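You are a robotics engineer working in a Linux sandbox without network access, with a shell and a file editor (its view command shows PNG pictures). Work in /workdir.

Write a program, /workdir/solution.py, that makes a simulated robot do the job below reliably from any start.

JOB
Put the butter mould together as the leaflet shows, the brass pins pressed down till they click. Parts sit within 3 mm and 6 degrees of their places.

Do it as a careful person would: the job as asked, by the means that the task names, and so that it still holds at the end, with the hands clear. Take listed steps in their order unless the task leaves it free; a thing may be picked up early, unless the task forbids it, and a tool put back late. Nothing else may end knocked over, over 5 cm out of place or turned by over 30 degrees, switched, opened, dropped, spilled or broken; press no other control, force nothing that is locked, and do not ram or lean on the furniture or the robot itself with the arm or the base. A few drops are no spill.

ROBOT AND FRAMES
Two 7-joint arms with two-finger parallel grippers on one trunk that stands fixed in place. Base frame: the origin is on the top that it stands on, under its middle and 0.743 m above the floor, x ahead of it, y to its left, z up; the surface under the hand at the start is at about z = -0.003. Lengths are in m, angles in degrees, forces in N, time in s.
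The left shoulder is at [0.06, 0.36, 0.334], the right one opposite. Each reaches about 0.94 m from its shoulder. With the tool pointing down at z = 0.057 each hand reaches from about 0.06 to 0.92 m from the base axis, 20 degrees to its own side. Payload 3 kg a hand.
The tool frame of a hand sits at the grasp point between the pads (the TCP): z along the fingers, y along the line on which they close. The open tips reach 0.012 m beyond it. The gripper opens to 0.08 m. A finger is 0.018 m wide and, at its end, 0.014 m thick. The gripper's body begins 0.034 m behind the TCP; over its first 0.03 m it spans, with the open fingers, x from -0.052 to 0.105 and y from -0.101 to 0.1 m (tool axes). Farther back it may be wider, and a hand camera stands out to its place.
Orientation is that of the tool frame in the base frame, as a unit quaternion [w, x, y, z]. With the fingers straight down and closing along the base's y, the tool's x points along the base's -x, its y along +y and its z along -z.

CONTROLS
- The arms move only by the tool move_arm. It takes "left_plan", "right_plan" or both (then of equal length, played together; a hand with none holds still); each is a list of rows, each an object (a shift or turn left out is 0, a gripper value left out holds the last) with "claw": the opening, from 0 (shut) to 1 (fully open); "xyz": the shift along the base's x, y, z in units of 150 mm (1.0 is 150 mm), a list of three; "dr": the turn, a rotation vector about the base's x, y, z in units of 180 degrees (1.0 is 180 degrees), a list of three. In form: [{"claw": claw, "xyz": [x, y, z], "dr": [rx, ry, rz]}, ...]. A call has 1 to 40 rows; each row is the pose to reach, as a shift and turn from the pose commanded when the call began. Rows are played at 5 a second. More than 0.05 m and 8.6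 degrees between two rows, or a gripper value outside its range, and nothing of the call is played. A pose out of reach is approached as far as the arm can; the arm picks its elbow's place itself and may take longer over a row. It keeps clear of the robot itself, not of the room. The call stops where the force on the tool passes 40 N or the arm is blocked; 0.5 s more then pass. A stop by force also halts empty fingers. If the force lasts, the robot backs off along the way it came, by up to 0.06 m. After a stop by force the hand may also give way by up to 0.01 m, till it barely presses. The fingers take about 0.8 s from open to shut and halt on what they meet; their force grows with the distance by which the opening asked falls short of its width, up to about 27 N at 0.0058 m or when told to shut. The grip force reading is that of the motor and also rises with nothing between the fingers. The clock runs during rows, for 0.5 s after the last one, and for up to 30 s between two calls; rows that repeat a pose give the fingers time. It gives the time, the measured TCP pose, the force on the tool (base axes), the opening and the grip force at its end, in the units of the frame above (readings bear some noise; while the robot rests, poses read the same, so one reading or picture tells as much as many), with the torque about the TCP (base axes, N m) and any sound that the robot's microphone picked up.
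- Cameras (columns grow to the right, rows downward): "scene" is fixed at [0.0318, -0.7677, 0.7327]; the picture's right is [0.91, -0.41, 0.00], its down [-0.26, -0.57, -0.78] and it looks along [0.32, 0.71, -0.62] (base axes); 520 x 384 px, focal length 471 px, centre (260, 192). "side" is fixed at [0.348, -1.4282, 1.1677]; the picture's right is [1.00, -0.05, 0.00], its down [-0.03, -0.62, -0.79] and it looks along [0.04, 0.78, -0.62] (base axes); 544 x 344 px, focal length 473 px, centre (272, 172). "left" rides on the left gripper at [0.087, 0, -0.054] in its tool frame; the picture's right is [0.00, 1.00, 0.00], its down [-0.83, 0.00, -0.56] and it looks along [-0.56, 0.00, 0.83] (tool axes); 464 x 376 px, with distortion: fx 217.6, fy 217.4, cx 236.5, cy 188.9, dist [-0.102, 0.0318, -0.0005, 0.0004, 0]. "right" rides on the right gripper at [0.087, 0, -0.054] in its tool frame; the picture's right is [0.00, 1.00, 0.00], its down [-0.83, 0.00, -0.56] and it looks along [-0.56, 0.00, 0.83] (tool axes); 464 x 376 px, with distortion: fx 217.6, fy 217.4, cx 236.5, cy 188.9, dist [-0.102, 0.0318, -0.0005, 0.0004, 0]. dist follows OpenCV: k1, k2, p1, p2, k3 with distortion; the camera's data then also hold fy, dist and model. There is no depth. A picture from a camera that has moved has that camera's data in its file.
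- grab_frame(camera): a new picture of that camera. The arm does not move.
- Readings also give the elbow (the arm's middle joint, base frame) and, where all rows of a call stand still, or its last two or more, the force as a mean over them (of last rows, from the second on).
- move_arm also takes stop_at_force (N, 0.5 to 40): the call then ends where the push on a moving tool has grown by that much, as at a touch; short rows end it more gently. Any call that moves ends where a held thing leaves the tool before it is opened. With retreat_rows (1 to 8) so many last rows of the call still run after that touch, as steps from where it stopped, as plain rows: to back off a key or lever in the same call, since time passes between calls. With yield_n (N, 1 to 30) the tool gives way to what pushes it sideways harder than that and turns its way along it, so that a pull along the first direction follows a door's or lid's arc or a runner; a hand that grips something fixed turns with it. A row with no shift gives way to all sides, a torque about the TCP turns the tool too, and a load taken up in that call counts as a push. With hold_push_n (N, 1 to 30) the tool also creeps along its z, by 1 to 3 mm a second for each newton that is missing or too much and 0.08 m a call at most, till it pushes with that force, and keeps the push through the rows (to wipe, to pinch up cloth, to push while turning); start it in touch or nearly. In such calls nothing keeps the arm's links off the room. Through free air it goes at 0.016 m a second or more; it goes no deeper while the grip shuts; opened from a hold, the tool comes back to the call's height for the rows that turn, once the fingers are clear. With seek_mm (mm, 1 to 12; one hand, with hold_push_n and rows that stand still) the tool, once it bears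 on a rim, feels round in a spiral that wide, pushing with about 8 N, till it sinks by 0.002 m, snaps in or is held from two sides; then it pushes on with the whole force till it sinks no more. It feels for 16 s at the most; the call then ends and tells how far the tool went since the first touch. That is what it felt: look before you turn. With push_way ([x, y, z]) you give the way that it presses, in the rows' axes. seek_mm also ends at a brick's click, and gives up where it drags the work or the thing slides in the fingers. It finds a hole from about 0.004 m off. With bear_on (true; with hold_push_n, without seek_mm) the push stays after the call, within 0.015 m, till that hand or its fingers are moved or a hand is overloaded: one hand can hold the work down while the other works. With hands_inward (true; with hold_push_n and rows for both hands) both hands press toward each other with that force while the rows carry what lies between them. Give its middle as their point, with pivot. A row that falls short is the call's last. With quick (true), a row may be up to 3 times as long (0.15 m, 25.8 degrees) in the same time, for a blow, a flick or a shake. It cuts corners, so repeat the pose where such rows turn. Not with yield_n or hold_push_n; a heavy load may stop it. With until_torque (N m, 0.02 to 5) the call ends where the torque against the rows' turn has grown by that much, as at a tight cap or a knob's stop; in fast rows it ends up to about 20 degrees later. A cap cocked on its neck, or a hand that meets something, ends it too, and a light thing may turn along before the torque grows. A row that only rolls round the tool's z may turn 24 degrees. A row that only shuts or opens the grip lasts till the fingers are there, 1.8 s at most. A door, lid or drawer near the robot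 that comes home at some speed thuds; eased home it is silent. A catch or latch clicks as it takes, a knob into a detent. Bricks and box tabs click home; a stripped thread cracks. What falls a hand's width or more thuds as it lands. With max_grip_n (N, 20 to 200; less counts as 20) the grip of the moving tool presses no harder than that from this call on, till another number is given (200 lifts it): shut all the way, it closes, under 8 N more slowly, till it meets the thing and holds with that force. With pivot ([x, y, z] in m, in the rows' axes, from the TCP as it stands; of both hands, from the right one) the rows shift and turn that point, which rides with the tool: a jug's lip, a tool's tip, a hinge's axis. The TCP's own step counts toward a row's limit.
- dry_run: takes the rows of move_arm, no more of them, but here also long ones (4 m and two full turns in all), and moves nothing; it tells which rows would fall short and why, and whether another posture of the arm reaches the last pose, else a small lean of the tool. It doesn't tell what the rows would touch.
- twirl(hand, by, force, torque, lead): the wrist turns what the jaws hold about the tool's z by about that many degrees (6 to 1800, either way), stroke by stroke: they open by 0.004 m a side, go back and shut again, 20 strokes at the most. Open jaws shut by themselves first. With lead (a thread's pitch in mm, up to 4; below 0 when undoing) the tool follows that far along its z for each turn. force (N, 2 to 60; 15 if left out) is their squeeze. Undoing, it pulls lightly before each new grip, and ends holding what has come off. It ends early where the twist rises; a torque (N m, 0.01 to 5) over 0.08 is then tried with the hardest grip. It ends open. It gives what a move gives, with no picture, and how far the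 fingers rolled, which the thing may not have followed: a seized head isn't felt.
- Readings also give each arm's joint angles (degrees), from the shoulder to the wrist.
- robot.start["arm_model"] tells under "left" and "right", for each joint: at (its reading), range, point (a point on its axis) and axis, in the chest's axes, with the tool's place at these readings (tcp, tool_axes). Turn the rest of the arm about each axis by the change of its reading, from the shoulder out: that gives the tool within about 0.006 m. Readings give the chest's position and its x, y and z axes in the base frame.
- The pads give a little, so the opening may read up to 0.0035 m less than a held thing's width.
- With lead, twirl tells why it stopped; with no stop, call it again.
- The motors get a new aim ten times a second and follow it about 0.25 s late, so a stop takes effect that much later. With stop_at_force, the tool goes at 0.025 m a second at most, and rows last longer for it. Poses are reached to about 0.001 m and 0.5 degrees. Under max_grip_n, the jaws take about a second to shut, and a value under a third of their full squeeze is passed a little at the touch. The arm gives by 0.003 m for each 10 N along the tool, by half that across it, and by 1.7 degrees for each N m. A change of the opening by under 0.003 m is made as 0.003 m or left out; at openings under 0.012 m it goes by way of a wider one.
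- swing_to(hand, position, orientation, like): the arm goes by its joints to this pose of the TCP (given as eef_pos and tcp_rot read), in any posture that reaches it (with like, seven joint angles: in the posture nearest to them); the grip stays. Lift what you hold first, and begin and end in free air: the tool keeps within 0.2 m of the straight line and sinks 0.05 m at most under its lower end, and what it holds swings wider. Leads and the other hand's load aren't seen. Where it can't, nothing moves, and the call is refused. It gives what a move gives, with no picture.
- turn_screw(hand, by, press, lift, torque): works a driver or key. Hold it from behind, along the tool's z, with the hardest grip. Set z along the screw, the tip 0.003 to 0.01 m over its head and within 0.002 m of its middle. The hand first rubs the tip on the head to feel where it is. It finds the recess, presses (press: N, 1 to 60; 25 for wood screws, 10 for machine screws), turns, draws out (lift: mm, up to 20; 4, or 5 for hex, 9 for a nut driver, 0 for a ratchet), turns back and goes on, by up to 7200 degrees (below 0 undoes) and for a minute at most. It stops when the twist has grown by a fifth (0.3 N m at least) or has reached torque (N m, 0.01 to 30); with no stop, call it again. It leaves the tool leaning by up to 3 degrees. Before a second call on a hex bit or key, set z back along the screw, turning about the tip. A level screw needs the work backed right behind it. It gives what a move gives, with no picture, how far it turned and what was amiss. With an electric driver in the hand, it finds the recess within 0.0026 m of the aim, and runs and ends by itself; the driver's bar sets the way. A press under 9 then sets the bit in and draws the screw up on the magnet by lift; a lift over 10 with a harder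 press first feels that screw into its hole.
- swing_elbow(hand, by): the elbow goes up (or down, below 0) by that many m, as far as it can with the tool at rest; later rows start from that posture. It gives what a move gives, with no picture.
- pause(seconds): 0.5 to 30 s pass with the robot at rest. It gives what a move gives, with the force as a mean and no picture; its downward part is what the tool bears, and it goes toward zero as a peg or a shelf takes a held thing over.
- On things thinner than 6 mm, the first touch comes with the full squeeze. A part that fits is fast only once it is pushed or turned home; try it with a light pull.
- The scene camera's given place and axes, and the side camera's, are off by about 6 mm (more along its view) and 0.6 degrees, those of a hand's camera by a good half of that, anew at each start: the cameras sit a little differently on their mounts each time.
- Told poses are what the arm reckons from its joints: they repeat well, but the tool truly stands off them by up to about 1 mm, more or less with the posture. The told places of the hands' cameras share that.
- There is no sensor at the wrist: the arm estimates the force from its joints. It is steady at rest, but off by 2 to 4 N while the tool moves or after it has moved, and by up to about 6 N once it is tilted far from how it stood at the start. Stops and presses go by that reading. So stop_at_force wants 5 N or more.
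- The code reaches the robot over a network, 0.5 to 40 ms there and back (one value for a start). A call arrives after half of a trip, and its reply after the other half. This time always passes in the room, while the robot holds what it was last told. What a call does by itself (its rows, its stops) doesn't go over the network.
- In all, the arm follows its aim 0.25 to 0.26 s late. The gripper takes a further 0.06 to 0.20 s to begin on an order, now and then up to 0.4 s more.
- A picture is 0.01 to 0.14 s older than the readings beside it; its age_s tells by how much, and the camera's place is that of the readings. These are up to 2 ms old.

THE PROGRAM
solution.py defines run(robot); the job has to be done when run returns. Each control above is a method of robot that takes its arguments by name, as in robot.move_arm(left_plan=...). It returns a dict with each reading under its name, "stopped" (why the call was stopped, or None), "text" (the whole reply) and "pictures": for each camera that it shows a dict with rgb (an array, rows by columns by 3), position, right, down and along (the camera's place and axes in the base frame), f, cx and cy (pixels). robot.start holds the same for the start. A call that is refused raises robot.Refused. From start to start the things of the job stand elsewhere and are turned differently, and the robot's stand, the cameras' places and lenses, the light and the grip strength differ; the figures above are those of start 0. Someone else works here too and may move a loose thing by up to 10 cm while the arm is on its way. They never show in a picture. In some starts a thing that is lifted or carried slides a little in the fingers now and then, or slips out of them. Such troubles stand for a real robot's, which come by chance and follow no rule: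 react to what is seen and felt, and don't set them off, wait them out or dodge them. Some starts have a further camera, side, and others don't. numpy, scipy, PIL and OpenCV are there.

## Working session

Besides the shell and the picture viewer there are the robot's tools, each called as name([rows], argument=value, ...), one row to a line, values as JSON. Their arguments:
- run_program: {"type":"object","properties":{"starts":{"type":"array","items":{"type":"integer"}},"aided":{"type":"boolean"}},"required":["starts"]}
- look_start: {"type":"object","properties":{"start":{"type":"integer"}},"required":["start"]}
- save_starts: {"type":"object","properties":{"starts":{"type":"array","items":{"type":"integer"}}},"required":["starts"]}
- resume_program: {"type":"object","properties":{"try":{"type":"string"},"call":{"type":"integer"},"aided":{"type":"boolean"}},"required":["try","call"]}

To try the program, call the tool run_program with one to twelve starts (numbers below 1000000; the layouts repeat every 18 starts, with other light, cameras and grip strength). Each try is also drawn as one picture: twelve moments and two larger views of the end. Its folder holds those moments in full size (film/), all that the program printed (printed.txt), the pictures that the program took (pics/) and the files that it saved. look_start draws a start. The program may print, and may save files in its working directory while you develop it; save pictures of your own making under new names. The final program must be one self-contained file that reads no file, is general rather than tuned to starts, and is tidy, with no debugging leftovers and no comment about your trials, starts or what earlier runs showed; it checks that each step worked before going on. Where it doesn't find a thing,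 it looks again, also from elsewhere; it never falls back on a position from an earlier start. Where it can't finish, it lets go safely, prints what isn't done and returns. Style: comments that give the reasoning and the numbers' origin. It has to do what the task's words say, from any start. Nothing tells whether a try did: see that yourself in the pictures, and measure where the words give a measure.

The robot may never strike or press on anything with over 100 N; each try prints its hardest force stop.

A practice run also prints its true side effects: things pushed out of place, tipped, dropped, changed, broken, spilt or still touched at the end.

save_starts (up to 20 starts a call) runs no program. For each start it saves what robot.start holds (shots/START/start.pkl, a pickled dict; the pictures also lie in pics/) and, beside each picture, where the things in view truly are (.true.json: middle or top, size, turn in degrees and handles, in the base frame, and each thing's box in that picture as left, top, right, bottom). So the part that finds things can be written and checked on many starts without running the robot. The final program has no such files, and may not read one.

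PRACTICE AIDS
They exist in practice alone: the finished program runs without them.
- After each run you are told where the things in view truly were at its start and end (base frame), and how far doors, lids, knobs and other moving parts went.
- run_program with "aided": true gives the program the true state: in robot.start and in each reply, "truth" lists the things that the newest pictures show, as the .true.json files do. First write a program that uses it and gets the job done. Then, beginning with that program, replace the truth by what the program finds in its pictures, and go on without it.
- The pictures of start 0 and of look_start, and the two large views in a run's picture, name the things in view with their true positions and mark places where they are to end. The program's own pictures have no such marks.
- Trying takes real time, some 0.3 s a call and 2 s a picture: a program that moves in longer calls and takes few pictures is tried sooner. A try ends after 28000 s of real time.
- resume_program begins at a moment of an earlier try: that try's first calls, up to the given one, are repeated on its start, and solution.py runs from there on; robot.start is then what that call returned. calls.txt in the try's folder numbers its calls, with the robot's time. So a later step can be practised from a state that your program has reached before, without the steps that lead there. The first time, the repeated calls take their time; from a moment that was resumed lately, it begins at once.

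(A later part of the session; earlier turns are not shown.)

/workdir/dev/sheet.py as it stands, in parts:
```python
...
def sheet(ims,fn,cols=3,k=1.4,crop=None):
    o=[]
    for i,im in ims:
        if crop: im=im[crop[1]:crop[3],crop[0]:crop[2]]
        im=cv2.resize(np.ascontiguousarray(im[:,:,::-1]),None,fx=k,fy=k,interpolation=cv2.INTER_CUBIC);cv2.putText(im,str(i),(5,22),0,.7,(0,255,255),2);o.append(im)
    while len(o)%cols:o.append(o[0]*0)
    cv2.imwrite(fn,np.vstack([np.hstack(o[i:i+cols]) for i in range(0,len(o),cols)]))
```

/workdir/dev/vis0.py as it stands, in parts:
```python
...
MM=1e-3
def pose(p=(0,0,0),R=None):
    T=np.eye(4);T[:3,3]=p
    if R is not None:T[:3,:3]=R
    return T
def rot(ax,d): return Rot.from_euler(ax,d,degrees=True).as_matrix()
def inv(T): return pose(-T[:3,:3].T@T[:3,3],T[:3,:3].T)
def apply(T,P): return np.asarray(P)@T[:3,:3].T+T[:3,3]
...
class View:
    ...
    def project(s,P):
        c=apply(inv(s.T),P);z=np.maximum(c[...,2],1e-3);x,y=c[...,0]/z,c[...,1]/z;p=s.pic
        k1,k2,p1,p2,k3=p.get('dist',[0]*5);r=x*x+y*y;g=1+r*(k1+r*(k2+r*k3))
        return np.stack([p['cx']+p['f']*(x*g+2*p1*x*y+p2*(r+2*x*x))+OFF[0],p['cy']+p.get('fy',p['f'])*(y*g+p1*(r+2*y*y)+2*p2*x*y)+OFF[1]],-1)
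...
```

View /workdir/dev/a.png

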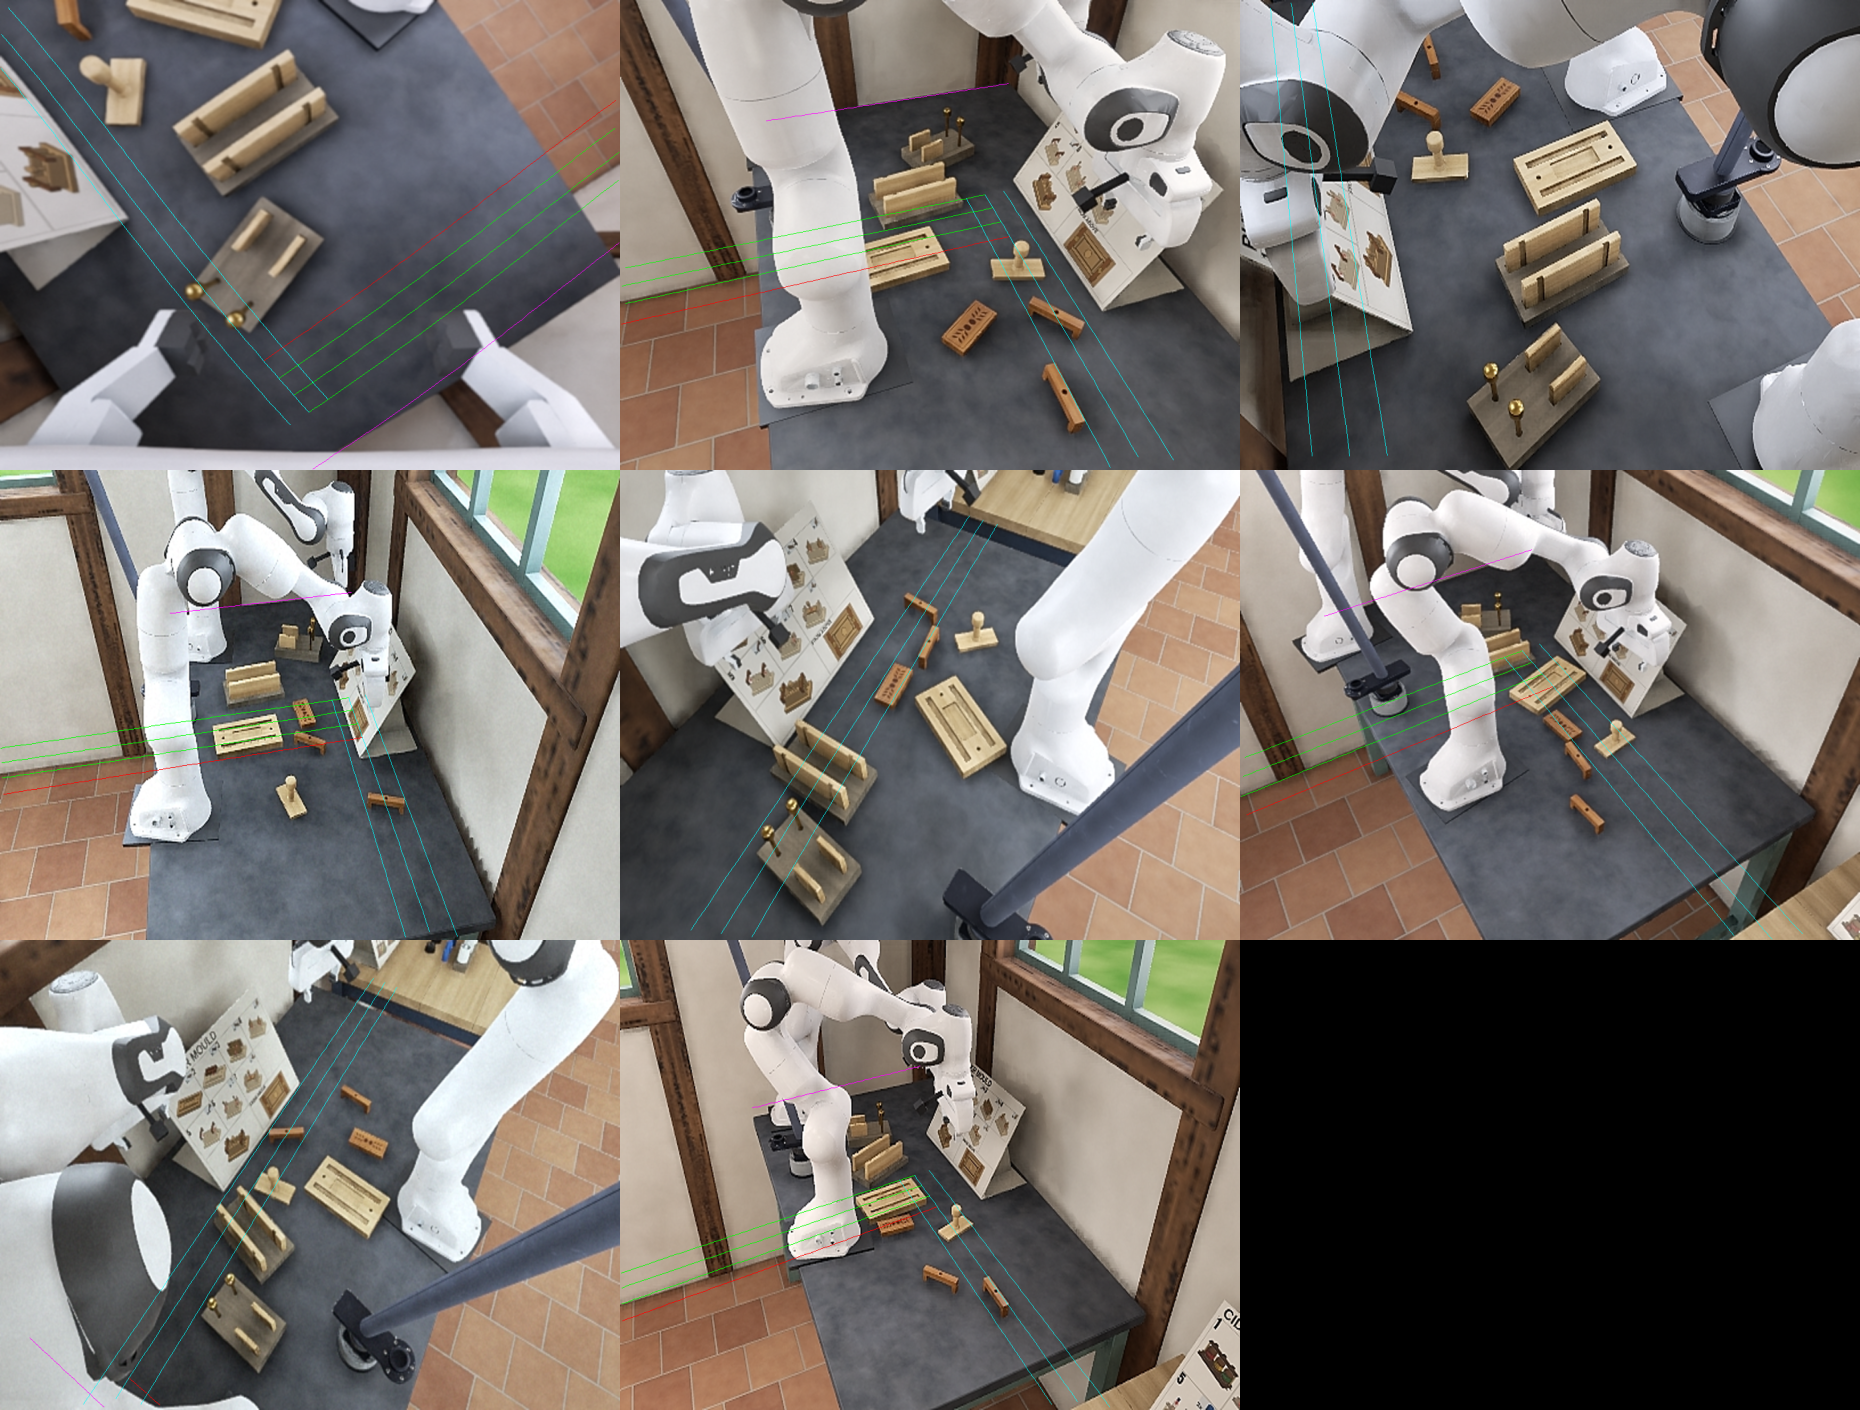

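```bash
cd /workdir; cat > /tmp/c.py <<'E'
import sys;sys.path.insert(0,'dev')
from vis0 import *
import glob
from collections import defaultdict
np.set_printoptions(suppress=True,linewidth=200)
TR=pickle.load(open('dev/truth18.pkl','rb'));mounts={k:np.zeros(6) for k in('left','right','scene','side')}
PT={'butter mould base':[(97,0,22),(-97,0,22),(0,49,22),(0,-49,22),(60,0,22)],'carved print block':[(40,14,21),(-40,-14,21),(0,15,21),(0,-15,21)],'wooden yoke':[(0,25,36),(0,-25,36)],'butter presser':[(35,0,11),(-35,0,11)],'short drainer':[(0,20,30),(0,70,30)],'brass pin':[(0,0,96)],'grooved side':[(0,0,55),(30,0,55)],'end piece':[(0,0,45)],'leaflet':[(190,-80,30),(-190,-80,30)]}
A=defaultdict(list);sheet=[]
for s in TR:
    st=pickle.load(open(f'shots/{s}/start.pkl','rb'));P=[(c,st['pictures'][c]) for c in('left','right')]
    for g in glob.glob(f'runs/009_start{s}/log.pkl'):P+=[(k['camera'],o['pictures'][k['camera']]) for n,k,o in pickle.load(open(g,'rb')) if n=='grab_frame']
    for j,(c,p) in enumerate(P):
        v=View(p,c,mounts);wh=np.median(v.img[-6:,150:320].reshape(-1,3),0)
        fi=np.median(np.r_[v.img[325:335,65:75].reshape(-1,3),v.img[325:335,395:405].reshape(-1,3)],0)
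        d=v.img[:240].reshape(-1,3);tb=np.median(d[(d.sum(1)<400)&(d[:,0]<d[:,2]*1.1)],0)
        if j<2:
            sheet.append(cv2.resize(p['rgb'][:,:,::-1],(232,188),interpolation=cv2.INTER_AREA))
            if s<12:print(s,c,wh.round(),np.log(wh[[0,2]]/wh[1]).round(3),fi.round(),np.log(fi[[0,2]]/fi[1]).round(3),tb.round(),np.log(tb[[0,2]]/tb[1]).round(3))
        for t in TR[s]:
            if t['name'] not in PT:continue
            X=apply(pose([*t['centre'][:2],t['foot_top_z'][0]],rot('z',t['yaw'])),np.array(PT[t['name']])*MM);uv=v.project(X)
            for u,x in zip(uv,apply(inv(v.T),X)):
                if 0<u[0]<460 and 0<u[1]<245 and np.hypot(*x[:2])<1.7*x[2]:A[t['name']].append(v.img[int(u[1]+.5),int(u[0]+.5)]/wh*wh.mean())
for k,a in A.items():
    h=cv2.cvtColor(np.float32([a]),cv2.COLOR_RGB2HSV)[0];print(k,len(a),*[np.percentile(h[:,i],[10,25,50,75,90]).round(2) for i in range(3)])
cv2.imwrite('dev/a.png',np.vstack([np.hstack(sheet[i:i+6]) for i in range(0,36,6)]))
E
python -W ignore /tmp/c.py
```

```text
0 left [211. 206. 204.] [ 0.023 -0.009] [214. 212. 212.] [ 0.01 -0.  ] [53. 53. 54.] [0.   0.02]
0 right [171. 165. 158.] [ 0.035 -0.046] [136. 137. 140.] [-0.01   0.022] [76. 79. 85.] [-0.031  0.083]
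1 left [177. 170. 162.] [ 0.037 -0.048] [189. 187. 182.] [ 0.011 -0.027] [55. 55. 55.] [ 0.011 -0.005]
1 right [168. 168. 169.] [0.001 0.005] [203. 206. 208.] [-0.017  0.009] [73. 76. 81.] [-0.043  0.06 ]
2 left [141. 144. 146.] [-0.019  0.012] [144. 149. 153.] [-0.034  0.022] [30. 31. 33.] [-0.036  0.049]
2 right [206. 207. 206.] [-0.003 -0.001] [201. 205. 205.] [-0.02   0.001] [75. 79. 83.] [-0.042  0.057]
3 left [219. 218. 229.] [0.005 0.048] [217. 218. 228.] [-0.003  0.048] [77. 79. 90.] [-0.032  0.126]
3 right [162. 159. 153.] [ 0.02  -0.035] [171. 175. 180.] [-0.024  0.03 ] [66. 69. 77.] [-0.053  0.108]
4 left [193. 197. 199.] [-0.022  0.01 ] [196. 204. 207.] [-0.037  0.015] [69. 73. 79.] [-0.068  0.073]
4 right [115. 110. 102.] [ 0.042 -0.076] [121. 126. 131.] [-0.043  0.038] [58. 61. 67.] [-0.054  0.088]
6 left [164. 163. 159.] [ 0.004 -0.025] [202. 214. 222.] [-0.054  0.039] [51. 53. 56.] [-0.046  0.058]
6 right [232. 228. 231.] [0.016 0.013] [235. 234. 239.] [0.003 0.02 ] [89. 89. 95.] [-0.004  0.065]
8 left [132. 127. 116.] [ 0.04  -0.095] [157. 161. 159.] [-0.021 -0.011] [57. 58. 60.] [-0.028  0.021]
8 right [166. 168. 170.] [-0.011  0.011] [187. 193. 197.] [-0.031  0.021] [76. 80. 86.] [-0.053  0.07 ]
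9 left [107. 102.  94.] [ 0.049 -0.087] [174. 176. 176.] [-0.013  0.003] [45. 46. 47.] [-0.007  0.035]
9 right [181. 180. 180.] [ 0.005 -0.003] [206. 211. 214.] [-0.025  0.013] [75. 78. 83.] [-0.039  0.06 ]
10 left [205. 205. 208.] [0.001 0.012] [186. 186. 187.] [-0.002  0.004] [71. 73. 78.] [-0.031  0.065]
10 right [174. 167. 155.] [ 0.045 -0.074] [154. 151. 147.] [ 0.019 -0.027] [63. 63. 65.] [-0.002  0.028]
11 left [222. 212. 209.] [ 0.045 -0.017] [211. 204. 200.] [ 0.037 -0.018] [74. 73. 76.] [0.018 0.043]
11 right [233. 234. 237.] [-0.003  0.014] [241. 244. 247.] [-0.011  0.012] [90. 92. 99.] [-0.031  0.072]
carved print block 88 [25.63 27.54 29.97 31.15 33.28] [0.35 0.44 0.51 0.54 0.56] [138.27 160.22 174.89 186.83 194.12]
brass pin 26 [37.79 38.67 39.83 42.38 43.53] [0.41 0.48 0.58 0.71 0.8 ] [ 53.99 114.08 145.96 186.67 218.5 ]
leaflet 66 [ 41.26  43.76  50.54 216.89 224.52] [0.03 0.04 0.05 0.07 0.09] [187.45 193.22 201.39 217.36 232.24]
short drainer 25 [34.6  36.74 38.9  40.26 42.34] [0.14 0.18 0.2  0.22 0.24] [116.42 121.79 127.53 140.13 146.28]
wooden yoke 101 [26.04 26.82 28.98 30.8  31.53] [0.34 0.44 0.49 0.53 0.56] [142.67 155.76 173.71 188.43 207.11]
butter presser 72 [38.39 38.79 39.66 40.46 41.25] [0.21 0.25 0.29 0.33 0.36] [178.66 188.75 203.67 216.21 229.27]
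butter mould base 147 [37.81 39.12 39.82 40.8  45.82] [0.12 0.21 0.26 0.29 0.31] [181.24 201.86 214.27 224.52 231.59]
grooved side 83 [35.95 38.08 39.44 40.24 41.09] [0.21 0.24 0.28 0.34 0.41] [162.75 183.74 214.97 225.23 229.28]
end piece 25 [35.61 36.34 39.21 40.05 41.13] [0.26 0.28 0.31 0.39 0.41] [132.81 166.08 207.04 225.29 226.2 ]
```

View /workdir/dev/a.png

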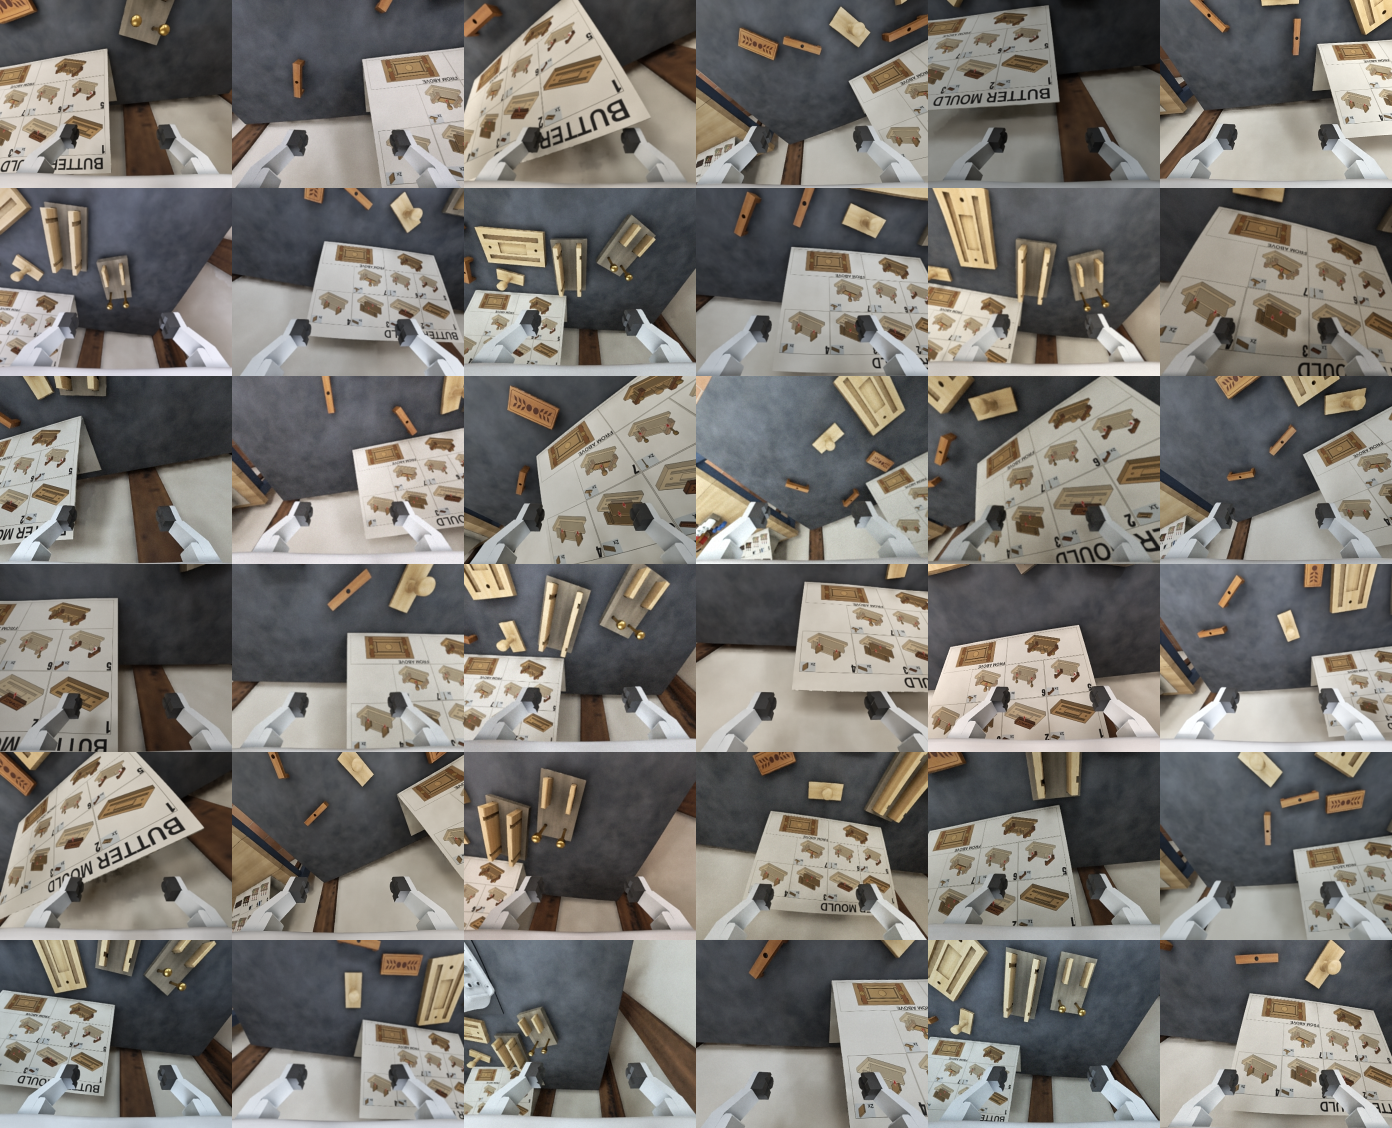

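```bash
cd /workdir; ls . src dev runs; cat src/a_geom.py src/b_shapes.py
```

```text
.:
dev
pics
runs
shots
solution.py
src
start0

dev:
a.png
all_scene.png
b.png
feas.py
feas2.py
kin0.py
lay.py
lay.txt
layouts.png
lib0.py
ov
plot.py
shapefit.py
shapefit2.py
sheet.py
show.py
t1.py
t2.py
truth18.pkl
vis0.py

runs:
002_start1
003_start0
004_start0
005_start0
007_start0
008_start0
009_start1
009_start25
009_start3
009_start6

src:
a_geom.py
b_shapes.py
d_arm.py
x_collect.py
z_rec.py
"""Put the butter mould together in the leaflet's order.

Print block, two grooved sides (grooves inward), two end pieces, two yokes, two
brass pins (pressed till they click), presser.

The hand cameras survey the table; things are found by colour and shape and then
measured by fitting their models' edges, which also calibrates the cameras' mounts
and gives the table's height. For each part a planner picks the arm and the grasp.
The part is measured again just before it is gripped, once more in the fingers
together with the mould, and a last time in its seat.

Poses are 4x4 matrices in the base frame. Lengths are in m unless marked mm.
"""
import itertools
from collections import namedtuple

import cv2
import numpy as np
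from scipy.sparse.csgraph import dijkstra
from scipy.spatial import ConvexHull
from scipy.spatial.transform import Rotation

MM = 0.001


class Setback(Exception):
    """A step did not work; the job looks again and plans anew."""


# ---------------------------------------------------------------------------
# Poses and boxes
# ---------------------------------------------------------------------------

def pose(position=(0, 0, 0), axes=np.eye(3)):
    T = np.eye(4)
    T[:3, :3], T[:3, 3] = axes, position
    return T


def turn(axis, degrees):
    return pose(axes=Rotation.from_euler(axis, degrees, degrees=True).as_matrix())


def place_mm(x, y, z, yaw=0):
    return pose(np.array([x, y, z]) * MM) @ turn("z", yaw)


def raised(T, height):
    return pose((0, 0, height)) @ T


def apply(T, points):
    return np.asarray(points) @ T[:3, :3].T + T[:3, 3]


def from_vector(v):
    """Pose from a shift and a rotation vector (radians)."""
    return pose(v[:3], Rotation.from_rotvec(v[3:]).as_matrix())


def to_vector(T):
    return np.r_[T[:3, 3], Rotation.from_matrix(T[:3, :3]).as_rotvec()]


inv, norm = np.linalg.inv, np.linalg.norm
DOWN = turn("y", 180)  # fingers straight down, closing along y

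# Boxes with rounded corners: their poses (..., n, 4, 4) and, for each, three half
# extents and a radius. With extents of zero they also serve as capsules.
Boxes = namedtuple("Boxes", "T size")


def boxes_around(solids, radius=0.0):
    low = np.array([s.min(0) for s in solids])
    high = np.array([s.max(0) for s in solids])
    return Boxes(np.array([pose(c) for c in (low + high) / 2]),
                 np.c_[(high - low) / 2, np.full(len(solids), radius)])


def capsule(a, b, radius):
    along = np.subtract(b, a)
    axes = Rotation.align_vectors([along], [[0, 0, 1]])[0].as_matrix()
    return Boxes(pose(a + along / 2, axes)[None], np.array([[0, 0, norm(along) / 2, radius]]))


def moved(T, boxes):
    """The boxes carried along by one pose, or by each of a stack of poses."""
    return Boxes(T[..., None, :, :] @ boxes.T, boxes.size)


def joined(groups):
    return Boxes(np.concatenate([g.T for g in groups], -3), np.vstack([g.size for g in groups]))


def clearance(moving, fixed, enough=0.06):
    """For each of a stack of box sets, its least distance from the fixed boxes.

    The gap along any direction is a lower bound of the distance. Tried are the 15
    separating axes and the line between the boxes' (nearly) closest points.
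    """
    def nearest(T, half, point):
        local = np.einsum("...ji,...j->...i", T[..., :3, :3], point - T[..., :3, 3])
        local = np.clip(local, -half, half)
        return np.einsum("...ij,...j->...i", T[..., :3, :3], local) + T[..., :3, 3]

    centres = moving.T[:, :, None, :3, 3]
    rough = norm(nearest(fixed.T, fixed.size[:, :3], centres) - centres, axis=-1)
    rough -= (norm(moving.size[:, :3], axis=1) + moving.size[:, 3])[:, None] + fixed.size[:, 3]
    k, i, j = np.nonzero(rough < enough)
    A, a, B, b = moving.T[k, i], moving.size[i], fixed.T[j], fixed.size[j]
    on_a = A[:, :3, 3]
    for _ in range(3):
        on_b = nearest(B, b[:, :3], on_a)
        on_a = nearest(A, a[:, :3], on_b)
    u, v = A[:, :3, :3].transpose(0, 2, 1), B[:, :3, :3].transpose(0, 2, 1)
    crossed = np.cross(u[:, :, None], v[:, None]).reshape(-1, 9, 3)
    axes = np.concatenate([u, v, crossed, (on_b - on_a)[:, None]], 1) + 1e-9
    axes /= norm(axes, axis=2, keepdims=True)
    gaps = (abs(axes @ (B - A)[:, :3, 3:]) - abs(axes @ A[:, :3, :3]) @ a[:, :3, None]
            - abs(axes @ B[:, :3, :3]) @ b[:, :3, None])
    least = np.full(len(moving.T), enough)
    np.minimum.at(least, k, gaps.max((1, 2), initial=-1) - a[:, 3] - b[:, 3])
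    return least


# ---------------------------------------------------------------------------
# The things. Their measured sizes are in mm, the origin is the middle of the foot.
# ---------------------------------------------------------------------------

def cuboid(*ranges):
    """Corners of a box; a range is (from, to), or a width about zero."""
    spans = [r if np.ndim(r) else (-r / 2, r / 2) for r in ranges]
    return np.array(list(itertools.product(*spans))) * MM


def rectangle(length, width, z, x=0, y=0):
    corners = ((1, 1), (-1, 1), (-1, -1), (1, -1))
    return np.array([(x + i * length / 2, y + j * width / 2, z) for i, j in corners]) * MM


def circle(radius, z, x=0, y=0):
    a = np.radians(np.arange(0, 360, 22.5))
    return np.c_[x + radius * np.cos(a), y + radius * np.sin(a), z + 0 * a] * MM


def slab(length, width, foot, top, foot_chamfer=0, top_chamfer=0):
    levels = ((foot, foot_chamfer), (foot + foot_chamfer, 0), (top - top_chamfer, 0), (top, top_chamfer))
    return np.vstack([rectangle(length - 2 * c, width - 2 * c, z) for z, c in levels])


def turned(*profile):
    """A round solid from (radius, height) pairs."""
    return np.vstack([circle(r, z) for r, z in profile])


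class Shape:
    """Convex solids, and the outlines of holes in their top (marks)."""

    def __init__(self, name, colour, solids, marks=(), grip=None, is_round=False):
        self.name, self.colour, self.solids = name, colour, solids
        self.grip, self.is_round = grip, is_round  # the box that fingers take; round about z?
        self.boxes = boxes_around(solids)
        self.corners = np.vstack(solids)
        self.planes, edges = [], []
        hulls = [ConvexHull(points) for points in solids]
        for index, hull in enumerate(hulls):
            self.planes.append(np.unique(hull.equations.round(6), axis=0))
            for face, neighbours in enumerate(hull.neighbors):
                for k, other in enumerate(neighbours):
                    normals = hull.equations[[face, other], :3]
                    if other > face and normals[0] @ normals[1] < 0.9999:
                        edges.append((hull.points[np.delete(hull.simplices[face], k)], normals, index))
        for mark in marks:
            edges += [(mark[[k - 1, k]], [(0, 0, 1)] * 2, -1) for k in range(len(mark))]
        self.ends, self.normals, self.owner = (np.array(column) for column in zip(*edges))
        self.middle = np.average(self.boxes.T[:, :3, 3], axis=0, weights=[h.volume for h in hulls])

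    def outside(self, points):
        """How far the points lie outside (below zero: inside)."""
        return np.min([(points @ p[:, :3].T + p[:, 3]).max(1) for p in self.planes], 0)

    def hides(self, eye, points, margin, owner=None):
        """Which points the solids hide from the eye, other than each point's own solid."""
        hidden = np.zeros(len(points), bool)
        for index, planes in enumerate(self.planes):
            a = points @ planes[:, :3].T + planes[:, 3] - margin
            b = planes[:, :3] @ eye + planes[:, 3] - margin
            crossing = a / (a - b + 1e-12)
            enters, leaves = np.where(a > 0, crossing, 0).max(1), np.where(b > 0, crossing, 1).min(1)
            hidden |= (enters <= leaves) & ~((a > 0) & (b > 0)).any(1) & (owner != index)
        return hidden

    def outline(self, eye, step):
        """Points `step` radians apart on the edges that show: silhouette, sharp folds, marks.

        Returns them with their edges' directions and outward normals.
        """
        start, along = self.ends[:, 0], self.ends[:, 1] - self.ends[:, 0]
        sight = eye - self.ends.mean(1)
        distance = norm(sight, axis=1)
        facing = np.einsum("ijk,ik->ij", self.normals, sight) / distance[:, None]
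        sharp = ((self.normals[:, 0] * self.normals[:, 1]).sum(1) < 0.3) | (self.owner < 0)
        shows = (facing.prod(1) < 0) | (sharp & (facing > 0.12).all(1))
        angle = np.r_[0, np.cumsum(shows * norm(np.cross(along, sight), axis=1) / distance ** 2)]
        at = np.arange(step / 2, angle[-1], step)
        edge = np.searchsorted(angle, at) - 1
        points = start[edge] + along[edge] * ((at - angle[edge]) / np.diff(angle)[edge])[:, None]
        lifted = points + np.outer(self.owner[edge] < 0, (0, 0, 0.5 * MM))
        seen = ~self.hides(eye, lifted, 0.3 * MM, self.owner[edge])
        return points[seen], along[edge[seen]], self.normals[edge[seen]].sum(1)


def side_solids():
    """A 176 x 14 x 64 board less two grooves, 11 wide and 5 deep, in its +y face."""
    board = slab(176, 14, 0, 64, 1.2, 1.2)
    cuts = [((-88, -7), (88, 2)), ((-88, 2), (-66, 7)), ((-55, 2), (55, 7)), ((66, 2), (88, 7))]
    return [np.clip(board, np.r_[low, 0] * MM, np.r_[high, 64] * MM) for low, high in cuts]


BOTH = (1, -1)
BASE = Shape("base", "pale", [cuboid(210, 116, (0, 22))],
             [rectangle(93.2, 37.2, 22)] + [rectangle(177.4, 15.2, 22, y=33 * s) for s in BOTH]
             + [circle(4.6, 22, x=78 * s) for s in BOTH])
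BLOCK = Shape("print block", "red", [slab(107.6, 49.9, 5.5, 21.5, 0.3, 0.9), slab(92, 36, 0, 5.5, 1.3)],
              grip=cuboid(107.6, 49.9, (5.5, 21.5)))
SIDE = Shape("grooved side", "pale", side_solids(), grip=cuboid(176, 14, (0, 64)))
END = Shape("end piece", "pale", [slab(10, 60.8, 0, 56, 2, 2)], grip=cuboid(10, 60.8, (0, 56)))
YOKE = Shape("yoke", "red",
             [cuboid(18, 104, (20, 36))]
             + [np.vstack([cuboid(18, (40.6 * s, 52 * s), (5.7, 20)), cuboid(18, (43.4 * s, 52 * s), (0, 0))])
                for s in BOTH],
             [circle(4.6, 36)], grip=cuboid(18, 104, (20, 36)))
PIN = Shape("brass pin", "brass",
            [turned((2.4, 0), (3.9, 3.7), (3.9, 86.4)), turned((9, 86.4), (9.9, 88.3), (9.9, 102.3), (6, 105.6))],
            grip=cuboid(20, 20, (86, 105.6)), is_round=True)
PRESSER = Shape("presser", "pale",
                [slab(107, 49.3, 0, 11.6, 1.7, 0.7), turned((9, 11.6), (9, 50)),
                 turned((9, 50), (15, 58), (15, 75), (10.7, 78.5), (2, 80))],
                grip=cuboid(30, 30, (50, 80)), is_round=True)
LONG_DRAINER = Shape("long drainer", "grey", [cuboid(116, 200, (0, 20))])
SHORT_DRAINER = Shape("short drainer", "grey", [cuboid(104, 170, (0, 30))])
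# The leaflet is a board that leans back by 30 degrees on its stand; its x points away from the reader.
LEANING = place_mm(-96, 0, 3) @ turn("y", 30)
LEAFLET = Shape("leaflet", "white", [apply(LEANING, cuboid((0, 4), 420, (0, 302)))])
LEAFLET.boxes = moved(LEANING, boxes_around([cuboid((0, 150), 420, (0, 302))], 3 * MM))

# Where the drainers' slots hold their parts.
RACKS = {
    LONG_DRAINER: [(SIDE, place_mm(33 * s, 0, 8, 90)) for s in BOTH],
    SHORT_DRAINER: [(END, place_mm(28 * s, -40, 16)) for s in BOTH] + [(PIN, place_mm(28 * s, 50, 6)) for s in BOTH],
}

# The leaflet's steps: each kind of part with its seats on the base. The sides sink
# 8 mm into their slots, the yokes' bars rest on them, the pins' heads on the yokes.
STEPS = [
    (BLOCK, [place_mm(0, 0, 16.5)]),
    (SIDE, [place_mm(0, -33, 14), place_mm(0, 33, 14, 180)]),
    (END, [place_mm(60.5 * s, 0, 22) for s in BOTH]),
    (YOKE, [place_mm(78 * s, 0, 58) for s in BOTH]),
    (PIN, [place_mm(78 * s, 0, 8) for s in BOTH]),
    (PRESSER, [place_mm(0, 0, 38)]),
]


def equal_turns(shape):
    """The turns about its own z that leave a part looking and fitting the same."""
    step = {SIDE: 360, SHORT_DRAINER: 360, LEAFLET: 360, PIN: 30}.get(shape, 180)
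    return [turn("z", a) for a in range(0, 360, step)]
```

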